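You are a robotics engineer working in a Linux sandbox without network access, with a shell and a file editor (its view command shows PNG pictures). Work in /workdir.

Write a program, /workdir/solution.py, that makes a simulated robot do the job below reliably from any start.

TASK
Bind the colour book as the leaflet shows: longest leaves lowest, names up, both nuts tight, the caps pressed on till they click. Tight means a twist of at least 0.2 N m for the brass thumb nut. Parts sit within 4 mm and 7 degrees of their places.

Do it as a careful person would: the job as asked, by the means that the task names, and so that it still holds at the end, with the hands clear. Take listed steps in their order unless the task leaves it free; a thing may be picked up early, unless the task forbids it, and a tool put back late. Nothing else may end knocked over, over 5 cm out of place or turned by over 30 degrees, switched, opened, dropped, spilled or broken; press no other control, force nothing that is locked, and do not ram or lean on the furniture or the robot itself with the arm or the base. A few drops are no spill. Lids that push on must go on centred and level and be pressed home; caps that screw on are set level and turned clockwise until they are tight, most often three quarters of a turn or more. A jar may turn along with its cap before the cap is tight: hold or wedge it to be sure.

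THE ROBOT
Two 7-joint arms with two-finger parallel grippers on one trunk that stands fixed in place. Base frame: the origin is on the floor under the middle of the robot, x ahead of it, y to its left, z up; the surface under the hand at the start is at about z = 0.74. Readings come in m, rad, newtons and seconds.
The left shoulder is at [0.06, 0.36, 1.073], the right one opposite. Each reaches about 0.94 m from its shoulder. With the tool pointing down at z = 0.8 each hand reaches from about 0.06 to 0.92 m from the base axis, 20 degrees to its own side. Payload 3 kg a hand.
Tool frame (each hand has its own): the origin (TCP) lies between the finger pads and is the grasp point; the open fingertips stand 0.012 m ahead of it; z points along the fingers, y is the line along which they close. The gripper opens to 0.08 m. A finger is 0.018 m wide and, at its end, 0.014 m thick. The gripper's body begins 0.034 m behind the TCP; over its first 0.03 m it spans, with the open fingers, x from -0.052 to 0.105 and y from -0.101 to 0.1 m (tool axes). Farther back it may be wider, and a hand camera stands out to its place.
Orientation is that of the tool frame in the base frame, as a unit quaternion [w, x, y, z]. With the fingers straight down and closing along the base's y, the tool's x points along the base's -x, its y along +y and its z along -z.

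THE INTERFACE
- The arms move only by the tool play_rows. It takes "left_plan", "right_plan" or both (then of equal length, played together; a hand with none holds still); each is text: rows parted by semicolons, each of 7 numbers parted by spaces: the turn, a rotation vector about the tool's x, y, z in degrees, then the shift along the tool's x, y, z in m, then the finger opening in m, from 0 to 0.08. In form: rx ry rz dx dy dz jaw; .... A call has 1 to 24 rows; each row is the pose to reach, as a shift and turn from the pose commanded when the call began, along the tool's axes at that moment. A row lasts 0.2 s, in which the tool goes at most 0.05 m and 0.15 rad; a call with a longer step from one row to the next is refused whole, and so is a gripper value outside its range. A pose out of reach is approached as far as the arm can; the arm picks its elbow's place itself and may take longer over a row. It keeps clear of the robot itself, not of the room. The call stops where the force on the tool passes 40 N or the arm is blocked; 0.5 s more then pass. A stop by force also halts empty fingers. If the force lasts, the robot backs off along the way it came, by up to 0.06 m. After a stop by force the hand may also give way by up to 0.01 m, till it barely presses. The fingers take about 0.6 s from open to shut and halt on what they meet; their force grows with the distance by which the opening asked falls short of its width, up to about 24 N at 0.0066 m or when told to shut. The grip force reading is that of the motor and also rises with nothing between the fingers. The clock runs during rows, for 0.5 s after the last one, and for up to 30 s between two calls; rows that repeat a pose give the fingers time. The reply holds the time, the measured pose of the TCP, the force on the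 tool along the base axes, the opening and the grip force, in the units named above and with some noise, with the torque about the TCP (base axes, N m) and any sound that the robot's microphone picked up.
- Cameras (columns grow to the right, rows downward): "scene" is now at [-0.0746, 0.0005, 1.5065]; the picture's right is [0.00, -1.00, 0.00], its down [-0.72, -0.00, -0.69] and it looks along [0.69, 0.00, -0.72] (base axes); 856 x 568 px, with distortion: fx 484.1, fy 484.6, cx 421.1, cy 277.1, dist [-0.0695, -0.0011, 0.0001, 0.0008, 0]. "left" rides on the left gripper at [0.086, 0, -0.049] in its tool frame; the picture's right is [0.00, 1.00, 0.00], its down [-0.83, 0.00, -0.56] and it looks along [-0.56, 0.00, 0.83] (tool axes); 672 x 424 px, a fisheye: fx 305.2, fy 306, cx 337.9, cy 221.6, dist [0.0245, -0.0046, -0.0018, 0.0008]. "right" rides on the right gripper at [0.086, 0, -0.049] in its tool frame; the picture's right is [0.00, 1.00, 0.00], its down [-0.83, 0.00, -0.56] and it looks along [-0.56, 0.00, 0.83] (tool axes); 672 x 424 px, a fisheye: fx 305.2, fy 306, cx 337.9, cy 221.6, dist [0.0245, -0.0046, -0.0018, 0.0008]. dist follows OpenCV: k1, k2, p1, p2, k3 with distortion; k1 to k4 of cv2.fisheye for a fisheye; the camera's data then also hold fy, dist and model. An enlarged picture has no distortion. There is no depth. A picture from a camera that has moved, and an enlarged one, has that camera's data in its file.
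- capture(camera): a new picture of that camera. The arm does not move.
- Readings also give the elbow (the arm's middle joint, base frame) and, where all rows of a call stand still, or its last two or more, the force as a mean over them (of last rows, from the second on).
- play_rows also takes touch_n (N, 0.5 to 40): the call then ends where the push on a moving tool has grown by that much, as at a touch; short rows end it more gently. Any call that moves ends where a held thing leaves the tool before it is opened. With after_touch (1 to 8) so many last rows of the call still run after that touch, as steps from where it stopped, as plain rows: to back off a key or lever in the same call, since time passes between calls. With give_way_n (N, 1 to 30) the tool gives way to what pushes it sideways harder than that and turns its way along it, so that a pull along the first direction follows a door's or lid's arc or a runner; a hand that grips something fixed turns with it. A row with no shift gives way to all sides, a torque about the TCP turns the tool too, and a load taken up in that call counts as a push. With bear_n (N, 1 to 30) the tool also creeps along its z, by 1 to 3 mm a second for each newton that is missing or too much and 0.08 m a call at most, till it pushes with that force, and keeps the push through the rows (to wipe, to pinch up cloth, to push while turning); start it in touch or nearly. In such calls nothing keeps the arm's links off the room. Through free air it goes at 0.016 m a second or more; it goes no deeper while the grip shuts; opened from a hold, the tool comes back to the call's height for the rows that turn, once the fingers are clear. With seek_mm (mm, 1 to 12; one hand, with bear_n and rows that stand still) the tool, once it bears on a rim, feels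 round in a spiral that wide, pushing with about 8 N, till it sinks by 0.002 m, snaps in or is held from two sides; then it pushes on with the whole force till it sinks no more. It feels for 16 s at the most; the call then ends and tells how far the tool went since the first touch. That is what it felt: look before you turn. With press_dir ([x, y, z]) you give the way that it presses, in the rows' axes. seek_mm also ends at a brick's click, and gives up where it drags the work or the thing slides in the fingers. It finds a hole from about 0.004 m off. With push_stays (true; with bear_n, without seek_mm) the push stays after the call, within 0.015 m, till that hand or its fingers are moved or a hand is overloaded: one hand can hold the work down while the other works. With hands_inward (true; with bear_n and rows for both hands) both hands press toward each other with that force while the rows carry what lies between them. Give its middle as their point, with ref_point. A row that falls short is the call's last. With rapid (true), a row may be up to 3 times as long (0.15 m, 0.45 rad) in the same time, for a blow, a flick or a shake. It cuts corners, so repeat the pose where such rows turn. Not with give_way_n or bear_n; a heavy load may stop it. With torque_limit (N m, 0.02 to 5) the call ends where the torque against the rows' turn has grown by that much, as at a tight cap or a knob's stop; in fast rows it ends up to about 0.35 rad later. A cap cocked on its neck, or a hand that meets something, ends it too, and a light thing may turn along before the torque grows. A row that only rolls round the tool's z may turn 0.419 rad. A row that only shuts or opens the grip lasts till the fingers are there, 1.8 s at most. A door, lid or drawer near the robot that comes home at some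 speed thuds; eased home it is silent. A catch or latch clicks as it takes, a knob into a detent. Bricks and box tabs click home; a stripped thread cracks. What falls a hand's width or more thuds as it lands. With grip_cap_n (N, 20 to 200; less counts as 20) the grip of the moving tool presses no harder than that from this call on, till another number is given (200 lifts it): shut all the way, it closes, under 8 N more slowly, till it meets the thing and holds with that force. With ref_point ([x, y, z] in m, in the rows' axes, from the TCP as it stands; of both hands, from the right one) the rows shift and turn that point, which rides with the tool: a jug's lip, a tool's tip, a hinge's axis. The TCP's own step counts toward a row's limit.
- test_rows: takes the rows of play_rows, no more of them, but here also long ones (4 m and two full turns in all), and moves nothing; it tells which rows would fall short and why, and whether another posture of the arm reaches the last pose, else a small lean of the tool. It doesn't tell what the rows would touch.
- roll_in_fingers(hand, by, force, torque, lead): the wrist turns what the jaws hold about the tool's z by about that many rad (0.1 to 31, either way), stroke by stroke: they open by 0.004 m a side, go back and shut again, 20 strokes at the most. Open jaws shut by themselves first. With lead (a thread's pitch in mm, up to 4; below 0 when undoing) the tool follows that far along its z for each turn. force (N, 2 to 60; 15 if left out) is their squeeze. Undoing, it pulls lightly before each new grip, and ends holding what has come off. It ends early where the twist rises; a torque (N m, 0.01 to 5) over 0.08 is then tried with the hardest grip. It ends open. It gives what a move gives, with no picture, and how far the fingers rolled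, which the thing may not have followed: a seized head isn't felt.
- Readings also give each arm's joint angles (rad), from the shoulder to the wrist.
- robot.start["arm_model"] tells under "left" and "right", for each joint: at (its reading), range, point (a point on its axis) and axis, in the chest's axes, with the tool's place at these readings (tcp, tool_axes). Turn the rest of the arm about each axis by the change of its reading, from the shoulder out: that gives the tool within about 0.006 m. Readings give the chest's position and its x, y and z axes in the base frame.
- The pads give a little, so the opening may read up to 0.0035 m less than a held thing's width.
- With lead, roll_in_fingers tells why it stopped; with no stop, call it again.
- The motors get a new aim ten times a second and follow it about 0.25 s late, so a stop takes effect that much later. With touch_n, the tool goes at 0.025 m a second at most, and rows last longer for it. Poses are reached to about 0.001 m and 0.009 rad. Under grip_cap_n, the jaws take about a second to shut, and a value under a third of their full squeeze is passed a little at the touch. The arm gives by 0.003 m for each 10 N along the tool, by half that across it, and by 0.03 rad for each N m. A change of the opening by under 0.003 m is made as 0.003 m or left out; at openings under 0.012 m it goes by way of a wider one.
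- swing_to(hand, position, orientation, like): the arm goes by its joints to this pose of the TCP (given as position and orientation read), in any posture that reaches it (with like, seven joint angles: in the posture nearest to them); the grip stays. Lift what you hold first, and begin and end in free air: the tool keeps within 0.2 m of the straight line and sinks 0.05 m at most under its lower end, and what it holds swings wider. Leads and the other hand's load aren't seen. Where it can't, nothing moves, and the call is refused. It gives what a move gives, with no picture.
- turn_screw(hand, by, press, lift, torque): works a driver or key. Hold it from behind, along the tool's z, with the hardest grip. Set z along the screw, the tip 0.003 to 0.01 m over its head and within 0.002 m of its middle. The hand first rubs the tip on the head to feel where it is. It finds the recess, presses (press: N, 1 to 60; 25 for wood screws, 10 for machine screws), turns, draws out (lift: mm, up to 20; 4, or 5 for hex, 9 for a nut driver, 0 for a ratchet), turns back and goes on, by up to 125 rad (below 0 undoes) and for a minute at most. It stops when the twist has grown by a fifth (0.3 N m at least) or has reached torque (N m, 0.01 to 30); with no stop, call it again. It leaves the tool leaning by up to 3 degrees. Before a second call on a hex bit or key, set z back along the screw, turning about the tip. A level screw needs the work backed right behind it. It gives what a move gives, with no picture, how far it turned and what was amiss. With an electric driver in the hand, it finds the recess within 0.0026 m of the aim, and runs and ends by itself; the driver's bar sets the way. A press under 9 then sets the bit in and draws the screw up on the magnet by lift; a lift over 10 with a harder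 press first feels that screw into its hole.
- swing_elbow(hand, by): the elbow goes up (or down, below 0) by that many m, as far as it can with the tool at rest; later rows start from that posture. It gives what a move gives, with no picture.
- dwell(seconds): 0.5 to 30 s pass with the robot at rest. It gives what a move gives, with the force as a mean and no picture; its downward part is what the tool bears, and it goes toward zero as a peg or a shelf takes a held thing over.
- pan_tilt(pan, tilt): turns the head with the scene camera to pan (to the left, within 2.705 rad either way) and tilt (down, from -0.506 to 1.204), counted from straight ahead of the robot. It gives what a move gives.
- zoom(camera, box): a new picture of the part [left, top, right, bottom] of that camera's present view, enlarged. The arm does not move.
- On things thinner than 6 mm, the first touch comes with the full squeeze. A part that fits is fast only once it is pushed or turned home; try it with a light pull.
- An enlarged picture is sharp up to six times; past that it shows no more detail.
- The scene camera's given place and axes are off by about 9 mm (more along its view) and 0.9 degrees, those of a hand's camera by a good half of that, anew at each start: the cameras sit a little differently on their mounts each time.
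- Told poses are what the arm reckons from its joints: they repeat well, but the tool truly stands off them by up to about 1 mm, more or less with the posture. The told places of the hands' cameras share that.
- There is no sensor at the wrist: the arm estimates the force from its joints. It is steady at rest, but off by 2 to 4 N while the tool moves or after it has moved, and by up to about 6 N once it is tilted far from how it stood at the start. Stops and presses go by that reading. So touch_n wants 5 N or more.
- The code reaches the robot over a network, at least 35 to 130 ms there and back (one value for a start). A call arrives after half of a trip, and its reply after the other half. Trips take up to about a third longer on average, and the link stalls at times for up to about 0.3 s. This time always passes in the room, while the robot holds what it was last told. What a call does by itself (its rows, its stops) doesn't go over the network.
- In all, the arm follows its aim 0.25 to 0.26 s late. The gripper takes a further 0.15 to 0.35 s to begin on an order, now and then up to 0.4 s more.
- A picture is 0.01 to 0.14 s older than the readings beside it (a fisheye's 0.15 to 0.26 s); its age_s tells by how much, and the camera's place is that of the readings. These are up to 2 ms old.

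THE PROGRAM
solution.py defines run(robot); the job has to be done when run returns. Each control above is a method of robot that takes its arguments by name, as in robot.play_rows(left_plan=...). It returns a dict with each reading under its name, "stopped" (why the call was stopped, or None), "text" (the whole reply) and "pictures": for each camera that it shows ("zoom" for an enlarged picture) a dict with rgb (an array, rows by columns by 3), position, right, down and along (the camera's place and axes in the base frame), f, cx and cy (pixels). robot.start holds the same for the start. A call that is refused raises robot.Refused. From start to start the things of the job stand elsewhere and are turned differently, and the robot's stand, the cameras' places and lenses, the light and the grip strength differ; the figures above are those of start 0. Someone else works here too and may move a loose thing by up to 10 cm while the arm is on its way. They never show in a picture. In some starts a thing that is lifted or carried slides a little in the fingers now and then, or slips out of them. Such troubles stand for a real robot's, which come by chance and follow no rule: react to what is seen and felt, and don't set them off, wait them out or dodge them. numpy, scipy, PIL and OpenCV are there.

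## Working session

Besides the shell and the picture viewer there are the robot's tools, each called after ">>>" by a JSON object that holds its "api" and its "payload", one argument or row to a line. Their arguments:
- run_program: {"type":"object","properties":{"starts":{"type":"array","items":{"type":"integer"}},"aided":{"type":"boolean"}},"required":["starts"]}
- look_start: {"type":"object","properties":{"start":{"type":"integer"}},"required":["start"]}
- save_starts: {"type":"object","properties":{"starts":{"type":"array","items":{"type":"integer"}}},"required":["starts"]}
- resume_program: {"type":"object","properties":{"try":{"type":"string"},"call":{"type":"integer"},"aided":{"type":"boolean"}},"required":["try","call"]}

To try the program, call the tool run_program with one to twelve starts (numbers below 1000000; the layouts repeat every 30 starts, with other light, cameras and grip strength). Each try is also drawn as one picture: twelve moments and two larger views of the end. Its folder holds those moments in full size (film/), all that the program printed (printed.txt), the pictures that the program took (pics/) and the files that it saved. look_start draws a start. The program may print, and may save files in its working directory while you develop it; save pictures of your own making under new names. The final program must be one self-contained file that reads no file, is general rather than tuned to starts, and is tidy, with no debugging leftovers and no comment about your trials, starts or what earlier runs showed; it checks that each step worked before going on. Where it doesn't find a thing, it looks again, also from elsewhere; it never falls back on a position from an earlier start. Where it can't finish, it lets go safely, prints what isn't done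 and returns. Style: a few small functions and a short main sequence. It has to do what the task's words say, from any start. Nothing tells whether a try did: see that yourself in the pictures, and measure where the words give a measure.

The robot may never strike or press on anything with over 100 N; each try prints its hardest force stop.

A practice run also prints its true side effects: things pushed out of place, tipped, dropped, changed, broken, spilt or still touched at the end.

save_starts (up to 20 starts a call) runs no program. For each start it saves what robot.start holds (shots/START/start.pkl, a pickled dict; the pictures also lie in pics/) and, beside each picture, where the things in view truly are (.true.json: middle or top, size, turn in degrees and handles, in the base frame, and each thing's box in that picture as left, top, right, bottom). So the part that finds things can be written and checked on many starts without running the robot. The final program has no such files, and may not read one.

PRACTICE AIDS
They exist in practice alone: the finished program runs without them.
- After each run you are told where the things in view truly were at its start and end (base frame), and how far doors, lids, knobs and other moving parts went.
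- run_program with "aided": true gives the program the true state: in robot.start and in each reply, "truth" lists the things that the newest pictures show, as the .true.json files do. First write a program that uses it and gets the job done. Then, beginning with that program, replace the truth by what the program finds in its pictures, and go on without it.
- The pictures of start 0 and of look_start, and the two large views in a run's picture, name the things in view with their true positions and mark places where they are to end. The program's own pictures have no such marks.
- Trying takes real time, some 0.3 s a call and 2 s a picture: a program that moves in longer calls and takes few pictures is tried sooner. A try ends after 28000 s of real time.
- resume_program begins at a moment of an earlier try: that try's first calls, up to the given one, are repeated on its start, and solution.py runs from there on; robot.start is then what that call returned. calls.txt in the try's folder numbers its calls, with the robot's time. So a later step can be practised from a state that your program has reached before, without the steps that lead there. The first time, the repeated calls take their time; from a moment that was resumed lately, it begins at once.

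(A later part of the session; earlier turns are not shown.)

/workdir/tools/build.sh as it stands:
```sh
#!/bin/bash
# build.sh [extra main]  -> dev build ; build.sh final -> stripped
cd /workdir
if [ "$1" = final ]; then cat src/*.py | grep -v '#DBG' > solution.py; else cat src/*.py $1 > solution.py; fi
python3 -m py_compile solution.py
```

```bash
cd /workdir && tools/build.sh final && wc -l solution.py && awk 'length>120' solution.py | head && grep -n -i -E "DBG|pickle|open\(|log\(|truth|start [0-9]|trial" solution.py | head; python3 -m py_compile solution.py && echo ok
```

```text
1852 solution.py
177:            self.light = np.log(self.picture["rgb"].astype(np.float32) + 12)
1212:    glare = np.maximum(colours[..., 0] - np.log(212), 0)
ok
```

```bash
cd /workdir; cat tools/res.sh; cat tools/ev.sh
```

```text
#!/bin/bash
# res.sh run main.py : dev build whose run() starts from a resumed moment; calibration is taken from that run's log
cd /workdir
python3 - "$1" > /tmp/state.py <<'P'
import sys,re,numpy as np
L=open(f'/workdir/runs/{sys.argv[1]}/log.txt',errors='replace').read()
c=re.findall(r'calib \d+ \[(.*?)\] \[(.*?)\]',L)
fx=[list(np.radians(np.array(a.split(),float)))+list(np.array(b.split(),float)[:3]/1e3) for a,b in c]
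b=[b for b in re.findall(r'fit_board \[(.*?)\] (\S+) \d+ (\S+)',L) if float(b[2])>.85][-1]
print('\n\nFIX =',[[float(v) for v in f] for f in fx]); print('BOARD0 =',[float(v) for v in b[0].split()],',',b[1])
lv={}
for l,p,h,r in re.findall(r'\n   (\d+) \[(.*?)\] (\S+) (\S+)',L):
    p=[float(v) for v in p.split()]
    if all(np.linalg.norm(np.subtract(p,q[1]))>.02 for q in lv.values()): lv[len(lv)]=(int(l)/1000,p,float(h),float(r))
print('LEAVES =',list(lv.values()))
print('''
class Resumed:
    def __init__(self, robot):
        self.r = robot
        self.start = dict(robot.capture(camera='left'))
        self.start['pictures'] = {**self.start['pictures'], **robot.capture(camera='right')['pictures']}
        self.start = {**robot.dwell(seconds=0.5), 'pictures': self.start['pictures']}
    def __getattr__(self, k): return getattr(self.r, k)

def resumed(robot):
    robot = Resumed(robot)
    bench = Bench(robot); left, right = bench.arms
    bench.plates = sorted([Plate(l, frame(p, h), r, rest=frame(p, h)) for l, p, h, r in LEAVES], key=lambda plate: (plate.is_bar, -plate.length, plate.redness))
    for arm, fix in zip((left, right), FIX):
        arm.fix, arm.board, arm.jaw = np.array(fix), frame(*BOARD0), round(arm.width, 3)
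    return bench
''')
P
cat src/*.py /tmp/state.py $2 > solution.py; python3 -m py_compile solution.py
#!/bin/bash
# ev.sh RUN [from-line-pattern]: events
grep -a -E "^(PLATE|TROUBLE|DROP |DROPPIC|FAILED|sought|home|MOUNT|hold |TIGHTEN|PRESS|turns|touched)" /workdir/runs/$1/log.txt | sed -E 's/np.float[0-9]+//g; s/array//g; s/ +/ /g; s/a leaf of //; s/\[ /[/g; s/ \]/]/g; s/([0-9]\.[0-9]{3})[0-9]+/\1/g; s/TROUBLE dropped on purpose//' | grep -v '^$' | cut -c1-130
```

```bash
cd /workdir && sed -n 1,480p solution.py
```

```text
"""Bind the colour book: stack the leaves on their posts, lay the bar, tighten the nuts, cap the posts.

Lengths are in metres and angles in degrees. A frame is a 4 x 4 matrix in the robot's base frame.
A hand's attitude is a yaw (where its camera side points) and a lean (camera side up when positive).
"""
import itertools
from collections import Counter
from contextlib import suppress
from dataclasses import dataclass

import cv2
import numpy as np
from scipy import ndimage
from scipy.optimize import least_squares
from scipy.spatial.transform import Rotation

# Heights of the work place.
TABLE = 0.740
MAT = TABLE + 0.0085
LEAF_REST = MAT + 0.013
BOARD = MAT + 0.012
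PLAIN_TIP = BOARD + 0.0545
THREAD_TIP = BOARD + 0.0565

# How far behind the posts the leaflet stands, and how far a leaf's head reaches beyond its first rest.
LEAFLET, FIRST_REST = 0.15, 0.0285

# Sizes of the parts.
LENGTHS = (0.156, 0.141, 0.126, 0.111, 0.096, 0.081, 0.066)
LEAF_WIDTH, LEAF_THICK, LEAF_HEAD = 0.0454, 0.005, 0.014
BAR_LENGTH, BAR_WIDTH, BAR_THICK, BAR_BEVEL = 0.132, 0.024, 0.007, 0.0005
PITCH, HOLE_RADIUS, POST_RADIUS = 0.024, 0.0038, 0.003
BOARD_OUTLINE = ([-0.152, -0.075], [0.026, 0.075])
BAR_SEAT = BOARD + len(LENGTHS) * LEAF_THICK + BAR_THICK

UP = np.array([0.0, 0.0, 1.0])
FINGERS_DOWN = np.diag([1.0, -1.0, -1.0, 1.0])


class Trouble(Exception):
    """A step did not work out."""


# ---------------------------------------------------------------- geometry

def frame(position, yaw=0.0, pitch=0.0, roll=0.0):
    T = np.eye(4)
    T[:3, :3] = Rotation.from_euler("ZXY", [yaw, roll, pitch], degrees=True).as_matrix()
    T[:3, 3] = position
    return T


def nudged(T, step):
    """The frame turned about its origin by step[:3] (rad) and shifted by step[3:], in its own axes."""
    D = np.eye(4)
    D[:3, :3] = Rotation.from_rotvec(step[:3]).as_matrix()
    D[:3, 3] = step[3:6]
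    return T @ D


def step_between(A, B):
    """The turn and shift, in A's axes, that make B of A."""
    D = np.linalg.inv(A) @ B
    return np.r_[Rotation.from_matrix(D[:3, :3]).as_rotvec(), D[:3, 3]]


def carry(T, points):
    return np.asarray(points, float) @ T[:3, :3].T + T[:3, 3]


def heading(vector):
    return float(np.degrees(np.arctan2(vector[1], vector[0])))


def direction(yaw):
    return frame([0, 0, 0], yaw)[:3, 0]


def tilt_of(axis):
    return float(np.degrees(np.arccos(np.clip(axis[2], -1, 1))))


def wrap(angle, centre=0.0):
    return (angle - centre + 180) % 360 - 180 + centre


def unit(vectors):
    return vectors / (np.linalg.norm(vectors, axis=-1, keepdims=True) + 1e-9)


def spokes(count):
    a = np.linspace(0, 2 * np.pi, count, endpoint=False)
    return np.stack([np.cos(a), np.sin(a), np.zeros(count)], 1)


@dataclass
class Pose:
    """Where a hand is to be; roll is the slope of the line along which its fingers close."""
    position: np.ndarray
    yaw: float
    lean: float
    roll: float = 0.0

    @property
    def angles(self):
        return np.array([self.yaw, self.lean, self.roll])

    @property
    def matrix(self):
        return frame(self.position, self.yaw, -self.lean, self.roll) @ FINGERS_DOWN

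    def shifted(self, step):
        return Pose(self.position + step, *self.angles)

    def at_height(self, z):
        return self.shifted((z - self.position[2]) * UP)

    def towards(self, other, share):
        return Pose(self.position + share * (other.position - self.position),
                    *self.angles + share * (other.angles - self.angles))


def pose_putting(point, place, *angles):
    """The pose that brings a point of the tool frame to a place."""
    return Pose(place - carry(Pose(np.zeros(3), *angles).matrix, point), *angles)


# ---------------------------------------------------------------- pictures

def camera_frame(picture):
    T = np.eye(4)
    T[:3, :3] = Rotation.from_matrix(np.array([picture[k] for k in ("right", "down", "along")]).T).as_matrix()
    T[:3, 3] = picture["position"]
    return T


class View:
    """A picture and the camera that took it; `fix` corrects the camera's seat on its mount."""

    def __init__(self, picture, fix=np.zeros(6), tool=None, opening=0.0):
        self.picture, self.tool, self.opening = picture, tool, opening
        self.told = camera_frame(picture)
        self.T = nudged(self.told, fix)
        self.light = None

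    def project(self, points, camera=None):
        T, lens = self.T if camera is None else camera, self.picture
        X = (np.asarray(points) - T[:3, 3]) @ T[:3, :3]
        xy = X[..., :2] / np.maximum(X[..., 2:], 1e-4)
        if lens.get("model") == "fisheye":
            r = np.linalg.norm(xy, axis=-1, keepdims=True) + 1e-9
            angle = np.arctan(r)
            xy = xy / r * angle * np.polyval([*lens["dist"][::-1], 1], angle ** 2)
        return xy * [lens["f"], lens.get("fy", lens["f"])] + [lens["cx"], lens["cy"]]

    def sees(self, points, margin=3):
        uv, size = self.project(points), np.array(self.picture["rgb"].shape[1::-1])
        return np.all((uv > margin) & (uv < size - 1 - margin), axis=-1) & ~self.behind_fingers(points)

    def behind_fingers(self, points):
        """Whether the lines of sight to these points pass through the fingers or the hand."""
        if self.tool is None:
            return np.zeros(np.shape(points)[:-1], bool)
        eye, points = (carry(np.linalg.inv(self.tool), p) for p in (self.T[:3, 3], points))
        hidden = False
        for x in (-0.010, 0.0, 0.010):
            share = (x - eye[0]) / (points[..., 0] - eye[0] - 1e-9)
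            hit = eye + share[..., None] * (points - eye)
            side = np.abs(hit[..., 1]) - self.opening / 2
            finger = (side > -0.0015) & (side < 0.016 + np.maximum(-hit[..., 2], 0)) & (hit[..., 2] < 0.0135)
            hidden = hidden | ((share > 0) & (share < 1.1) & (finger | (hit[..., 2] < -0.03)))
        return hidden

    def colours(self, points):
        """Logarithmic colours at a sheet of points, so that differences are ratios of light."""
        if self.light is None:
            self.light = np.log(self.picture["rgb"].astype(np.float32) + 12)
        uv = np.clip(self.project(points), -9, 9999).astype(np.float32)
        return cv2.remap(self.light, uv[..., 0], uv[..., 1], cv2.INTER_LINEAR, borderMode=cv2.BORDER_REPLICATE)

    def from_above(self, z, reach, step):
        """The level plane at height z round the camera: its points and their colours."""
        ticks = np.arange(-reach, reach, step)
        x, y = np.meshgrid(self.T[0, 3] + ticks, self.T[1, 3] + ticks, indexing="ij")
        points = np.stack([x, y, np.full_like(x, z)], -1)
        return points, self.colours(points)

    def pixel_size(self, point):
        return np.linalg.norm(point - self.T[:3, 3]) / self.picture["f"]


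# ---------------------------------------------------------------- finding flat parts and posts

LYING = (0.004, 0.004, 0.05, 0.002, 0.002, 0.001)
LOOSE = (0.1, 0.1, 0.1, 0.004, 0.004, 0.004)
HELD = (0.01, 0.05, 0.02, 0.004, 0.002, 0.003)
HELD_CROSSWISE = (0.02, 0.01, 0.02, 0.003, 0.003, 0.003)


def ring(centre, radius, count=32):
    """Edge points of a hole or post, with directions leading off the plain surface round it."""
    return np.hstack([centre + radius * spokes(count), -spokes(count)])


def straight(start, end, outward):
    count = int(np.linalg.norm(np.subtract(end, start)) / 0.002)
    return np.hstack([np.linspace(start, end, count + 4)[2:-2], np.tile(outward, (count, 1))])


def patch(T, low, high, step=0.0025):
    """Points that cover a rectangle in a frame's level plane."""
    x, y = np.meshgrid(*(np.linspace(a, b, int((b - a) / step) + 2) for a, b in zip(low[:2], high[:2])))
    return carry(T, np.stack([x, y, 0 * x], -1).reshape(-1, 3))


@dataclass(eq=False)
class Plate:
    """A leaf or the bar. Its frame lies in its top face amid its holes; a leaf reaches out along -x.

    Its rest is the frame that it had at first; its seat, once it is on its posts, its frame in the board's."""
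    length: float
    T: np.ndarray
    redness: float = 0.0
    fit: float = 0.0
    name_up: bool = True
    rest: np.ndarray = None
    seat: np.ndarray = None

    @property
    def is_bar(self):
        return self.length == BAR_LENGTH

    @property
    def name(self):
        return "the bar" if self.is_bar else f"a leaf of {self.length * 1000:.0f} mm"

    @property
    def thick(self):
        return BAR_THICK if self.is_bar else LEAF_THICK

    @property
    def width(self):
        return BAR_WIDTH if self.is_bar else LEAF_WIDTH

    @property
    def gape(self):
        """How wide the fingers open for it; there is little room between the bar and the board."""
        return self.width + (0.006 if self.is_bar else 0.014)

    @property
    def holes(self):
        places = (-2, -1, 1, 2) if self.is_bar else (-0.5, 0.5)
        return np.array([[0, PITCH * k, 0] for k in places])

    @property
    def corners(self):
        front, back, side = ((BAR_WIDTH / 2, -BAR_WIDTH / 2, BAR_LENGTH / 2) if self.is_bar
                             else (LEAF_HEAD, LEAF_HEAD - self.length, LEAF_WIDTH / 2))
        return np.array([[front, -side, 0], [front, side, 0], [back, side, 0], [back, -side, 0]])

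    @property
    def middle(self):
        return carry(self.T, self.corners.mean(0))

    @property
    def top(self):
        """Points all over its top face."""
        return patch(self.T, self.corners[3], self.corners[1])

    @property
    def lengthwise(self):
        return np.array([0.0, 1.0, 0.0] if self.is_bar else [1.0, 0.0, 0.0])

    def levelled(self, most):
        """The plate as a hand takes it that rolls by so many rad at most: less aslant, and as low as its lower side."""
        slope = np.arcsin(self.T[2, :3] @ np.cross(UP, self.lengthwise))
        excess = slope - np.clip(slope, -most, most)
        T = nudged(self.T, np.r_[-excess * self.lengthwise, -self.thick / 2 * UP])
        return Plate(self.length, T @ frame((self.thick - self.width * abs(np.sin(excess))) / 2 * UP))

    def lies_at(self, T, within):
        return np.abs(carry(self.T, self.corners) - carry(T, self.corners)).max() < within

    def edges(self, whole=False):
        """Its sides and holes; a leaf's far end, where the name is printed, is left out unless it is asked for."""
        c = self.corners
        sides = [straight(c[k], c[(k + 1) % 4], spokes(4)[k]) for k in range(4) if whole or self.is_bar or k != 2]
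        ends = [sides[1][-10:], sides[3][:10]] if whole else []
        return sides + ends + [ring(hole, HOLE_RADIUS + BAR_BEVEL * self.is_bar) for hole in self.holes]


def first_edges(view, points, directions, span):
    """Walk across each expected edge: how far off the first clear change of colour lies, and if there is one."""
    pixel = view.pixel_size(points.mean(0))
    steps = np.arange(-span - 3 * pixel, span + 3 * pixel, pixel / 2)
    lines = points[:, None] + directions[:, None] * steps[None, :, None]
    along = np.cross(directions, points - view.T[:3, 3])
    along *= pixel / np.linalg.norm(along, axis=1)[:, None]
    colours = np.exp([view.colours(lines + k * along[:, None]) for k in (-2, -1, 0, 1, 2)]).mean(0)
    colours /= colours.mean(1, keepdims=True)
    slope = 2 * np.linalg.norm(ndimage.gaussian_filter1d(colours, 2.0, axis=1, order=1), axis=2)
    inner = slope[:, 1:-1]
    peaks = (inner >= slope[:, :-2]) & (inner > slope[:, 2:]) & (np.abs(steps[1:-1]) < span)
    peaks &= inner > np.maximum(0.3 * (inner * peaks).max(1, keepdims=True), 0.03)
    row, k = np.arange(len(points)), peaks.argmax(1) + 1
    before, top, after = slope[row, k - 1], slope[row, k], slope[row, k + 1]
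    offsets = steps[k] + pixel / 4 * (before - after) / np.minimum(before - 2 * top + after, -1e-6)
    return offsets, peaks.any(1) & view.sees(points, 6)


def best_shift(view, edges, T, span, step, turn=0.0):
    """The frame shifted and turned in its own plane to where the picture has most contrast across these edges."""
    ticks = np.arange(-span, span + step / 2, step)
    shifts = np.array([(x, y, 0) for x in ticks for y in ticks])
    turns = int(np.radians(turn) * np.abs(edges[:, :2]).max() / step / 2 + 0.5)
    best = (0.0, T)
    for turned in (T @ frame([0, 0, 0], yaw) for yaw in np.linspace(-turn, turn, 2 * turns + 1) * bool(turns)):
        inner, outer = (view.colours(carry(turned, shifts[:, None] + edges[:, :3] + k * step * edges[:, 3:]))
                        for k in (-1, 1))
        contrast = np.tanh(np.linalg.norm(inner - outer, axis=2) / 0.25).mean(1)
        if contrast.max() > best[0]:
            best = (contrast.max(), turned @ frame(shifts[contrast.argmax()]))
    return best[1]


def softened(misses, scale):
    """Misses for a least-squares fit in which the large ones count little."""
    return np.sign(misses) * scale * np.sqrt(np.log1p((misses / scale) ** 2))


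def fit_edges(view, edges, T, freedom, spans=(0.003, 0.0015, 0.001), wall=0.0):
    """Move a frame till its edges lie on the picture's; `freedom` is the doubt in each turn (rad) and shift.

    Where the wall under an edge is in sight, the picture may have the edge anywhere on it.
    Returns the frame and, for each edge point, whether the picture has an edge there."""
    start, x, freedom = T, np.zeros(6), np.asarray(freedom)
    pixel = view.pixel_size(T[:3, 3])
    grain = max(pixel, 0.0004)
    for span in spans:
        points, directions = carry(T, edges[:, :3]), edges[:, 3:] @ T[:3, :3].T
        offsets, found = first_edges(view, points, directions, max(span, 2.5 * pixel))
        seen = view.project(points + directions * offsets[:, None])
        run = view.project(points + 1e-4 * np.cross(T[:3, 2], directions)) - view.project(points)
        across = run[:, ::-1] * [-1, 1] / (np.linalg.norm(run, axis=1)[:, None] + 1e-9)
        walls = np.maximum(((view.project(points - wall * T[:3, 2]) - view.project(points)) * across).sum(1), 0)

        def misses(x):
            beyond = ((seen - view.project(carry(nudged(start, x * freedom), edges[:, :3]))) * across).sum(1)
            return (beyond - 0.9 * np.clip(beyond, 0, walls)) * pixel / grain

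        scale, weight = max(0.7, span / grain / 8), np.sqrt(100 / len(edges))
        x = least_squares(lambda x: np.r_[weight * softened(misses(x)[found], scale), x], x, max_nfev=30).x
        T = nudged(start, x * freedom)
    return T, found & (np.abs(misses(x)) < 1.5)


def spots(view, z, reach, inner, outer):
    """Round spots in a level plane: its points, and each one's colour less that of twelve points round it."""
    points, colours = view.from_above(z, reach, 0.001)
    middle, smooth = cv2.GaussianBlur(colours, (0, 0), inner * 1000 / 2), cv2.GaussianBlur(colours, (0, 0), 0.6)
    offsets = np.round(spokes(12)[:, :2] * outer * 1000).astype(int)
    return points, np.array([middle - np.roll(smooth, k, (0, 1)) for k in offsets])


def summits(points, strength, least):
    tops = (strength == ndimage.maximum_filter(strength, 9)) & (strength > least)
    return points[tops][np.argsort(-strength[tops])]


def find_holes(view, z, reach=0.3):
    points, contrast = spots(view, z, reach, 0.003, 0.006)
    strength = np.linalg.norm(contrast.mean(0), axis=2) - 2 * np.linalg.norm(contrast.std(0), axis=2)
    return summits(points, strength * view.sees(points), 0.12)[:120]


def hole_pairs(view, z=LEAF_REST, slack=0.003):
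    """Frames amid two holes that are a pitch apart, with y along the pair."""
    return [frame((a + b) / 2, heading(b - a) + 90) for a, b in itertools.combinations(find_holes(view, z), 2)
            if abs(np.linalg.norm(a - b) - PITCH) < slack]


def fit_plate(view, plate, freedom, spans=(0.003, 0.0015, 0.001), doubt=0.0, whole=False):
    """The plate where the picture shows it, or None if one of its sides or holes in view is not there.

    With the benefit of the doubt less will do, and the bar, which mirrors what is round it, may have lost an edge."""
    pieces = [piece[view.sees(carry(plate.T, piece[:, :3]), 8)] for piece in plate.edges(whole)]
    pieces = [piece for piece in pieces if len(piece) > 5]
    if len(pieces) < (8 if whole else 5):
        return None
    T, good = fit_edges(view, np.vstack(pieces), plate.T, freedom, spans, plate.thick)
    shares = [part.mean() for part in np.split(good, np.cumsum([len(piece) for piece in pieces])[:-1])]
    if sorted(shares)[plate.is_bar and doubt > 0] < 0.5 - doubt or np.mean(shares) < 0.8 - doubt:
        return None
    return Plate(plate.length, T, plate.redness, np.mean(shares))


def redness_of(view, leaf):
    """Red against green in a leaf, less that of the ground beside it, which takes the camera's cast out."""
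    x = np.linspace(LEAF_HEAD - leaf.length + 0.025, -0.008, 15)[:, None]
    colours = view.colours(carry(leaf.T, np.stack(np.broadcast_arrays(x, [-0.01, 0.01, -0.036, 0.036], 0.0), -1)))
    redness = colours[..., 0] - colours[..., 1]
    return float(np.median(redness[:, :2]) - np.median(redness[:, 2:]))


def leaf_length(view, leaf):
    """Which length a leaf has, by how far its sides stand out; None if its end is not in sight."""
    reach = np.arange(0.005, LENGTHS[0] + 0.02, 0.001)
    across = np.array([-0.020, 0.020, -0.029, 0.029])
    strips = carry(leaf.T, np.stack(np.broadcast_arrays(LEAF_HEAD - reach[:, None], across, 0.0), -1))
    colours = ndimage.gaussian_filter1d(view.colours(strips), 1.0, axis=0)
    contrast = np.linalg.norm(colours[:, :2] - colours[:, 2:], axis=2).mean(1)
    faint = ndimage.binary_opening(contrast < 0.45 * np.median(contrast[:55]), np.ones(6))
    end = 50 + faint[50:].argmax()
    length = min(LENGTHS, key=lambda length: abs(length - reach[end]))
    return length if view.sees(strips[20:end + 6]).all() and abs(length - reach[end]) < 0.006 else None


def find_plates(view):
    """The leaves and the bar that lie on their rests in plain sight."""
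    found = []
    for pair, turn in itertools.product(hole_pairs(view), (0, 180)):
        T = pair @ frame([0, 0, 0], turn)
        leaf = fit_plate(view, Plate(LENGTHS[-1], T), LYING)
        if leaf:
            leaf.length = leaf_length(view, leaf)
            plate = leaf.length and Plate(leaf.length, leaf.T, redness_of(view, leaf), leaf.fit)
        else:
            T = T @ frame([0, 1.5 * PITCH, 0.002]) @ frame([0, 0, 0], 180 * (T[0, 0] < 0))
            plate = fit_plate(view, Plate(BAR_LENGTH, T), LYING)
        if plate and all(np.linalg.norm(plate.T[:3, 3] - other.T[:3, 3]) > 0.006 for other in found):
            found.append(plate)
    return found


def fit_askew(view, plate):
    """The whole plate in any slope that keeps it about where it is in the picture, found by chance steps; or None."""
    edges = np.vstack([piece[::len(piece) // 12 + 1] for piece in plate.edges(whole=True)])
    sight, chance = unit(plate.T[:3, 3] - view.T[:3, 3]), np.random.default_rng(0)
    turns, places = Rotation.from_matrix([plate.T[:3, :3]]), plate.T[None, :3, 3]
    for step, spread, kept in ((3, 1, 30), (2.5, 0.3, 20), (2, 0.15, 10), (1.5, 0.08, 5), (1, 0.04, 3), (1, 0.02, 1)):
        picks, noise = np.arange(1500) % len(places), spread * chance.normal(size=(1500, 7))
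        noise[:len(places)] = 0
        turns = turns[picks] * Rotation.from_rotvec(noise[:, :3] * [0.4, 0.2, 0.04])
        places = places[picks] + 0.002 * noise[:, 3:6] + 0.015 * noise[:, 6:] * sight
        inner, outer = (view.colours((edges[:, :3] + k * step * edges[:, 3:]) @ turns.inv().as_matrix()
                                     + places[:, None]) for k in (-0.001, 0.001))
        odd = inner - np.median(inner, axis=1, keepdims=True)
        plain = np.exp(-np.linalg.norm(odd - 0.7 * odd.mean(2, keepdims=True), axis=2) / 0.25)
        best = np.argsort(-(np.tanh(np.linalg.norm(inner - outer, axis=2) / 0.2) * plain).mean(1))[:kept]
        turns, places = turns[best], places[best]
    T = nudged(frame(places[0]), np.r_[turns[0].as_rotvec(), 0, 0, 0])
    return fit_plate(view, Plate(plate.length, T), LOOSE, (0.002, 0.001, 0.001), doubt=0.05, whole=True)


def shows_name(view, leaf):
    """Whether there is print near a leaf's far end."""
    end = LEAF_HEAD - leaf.length
    x, y = np.meshgrid(np.linspace(end + 0.004, end + 0.012, 12), np.linspace(-0.012, 0.012, 40))
    shade = view.colours(carry(leaf.T, np.stack([x, y, 0 * x], -1))).mean(2)
    return np.abs(shade - cv2.GaussianBlur(shade, (0, 0), 4)).mean() > 0.05


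POSTS = np.array([[0, PITCH * k, tip - BOARD] for k, tip in
                  ((2, THREAD_TIP), (1, PLAIN_TIP), (-1, PLAIN_TIP), (-2, THREAD_TIP))])


def find_board(view):
    """How well four bright tips stand in a row, and the board's frame: in its top face, x away from the robot."""
    points, contrast = spots(view, PLAIN_TIP, 0.25, 0.003, 0.007)
    bright = np.sort(contrast[..., 2], axis=0)[3] * view.sees(points)
    bright = ndimage.maximum_filter(bright, 5)
    best = (0.0, None)
    for yaw in range(-40, 41, 2):
        offsets = np.round(carry(frame([0, 0, 0], yaw), POSTS)[:, :2] * 1000).astype(int)
        each = np.array([np.roll(bright, -k, (0, 1)) for k in offsets])
        score = (2 * each.min(0) + each.mean(0)) / 3
        if score.max() > best[0]:
            best = (score.max(), frame([*points.reshape(-1, 3)[score.argmax(), :2], BOARD], yaw))
    return best
```

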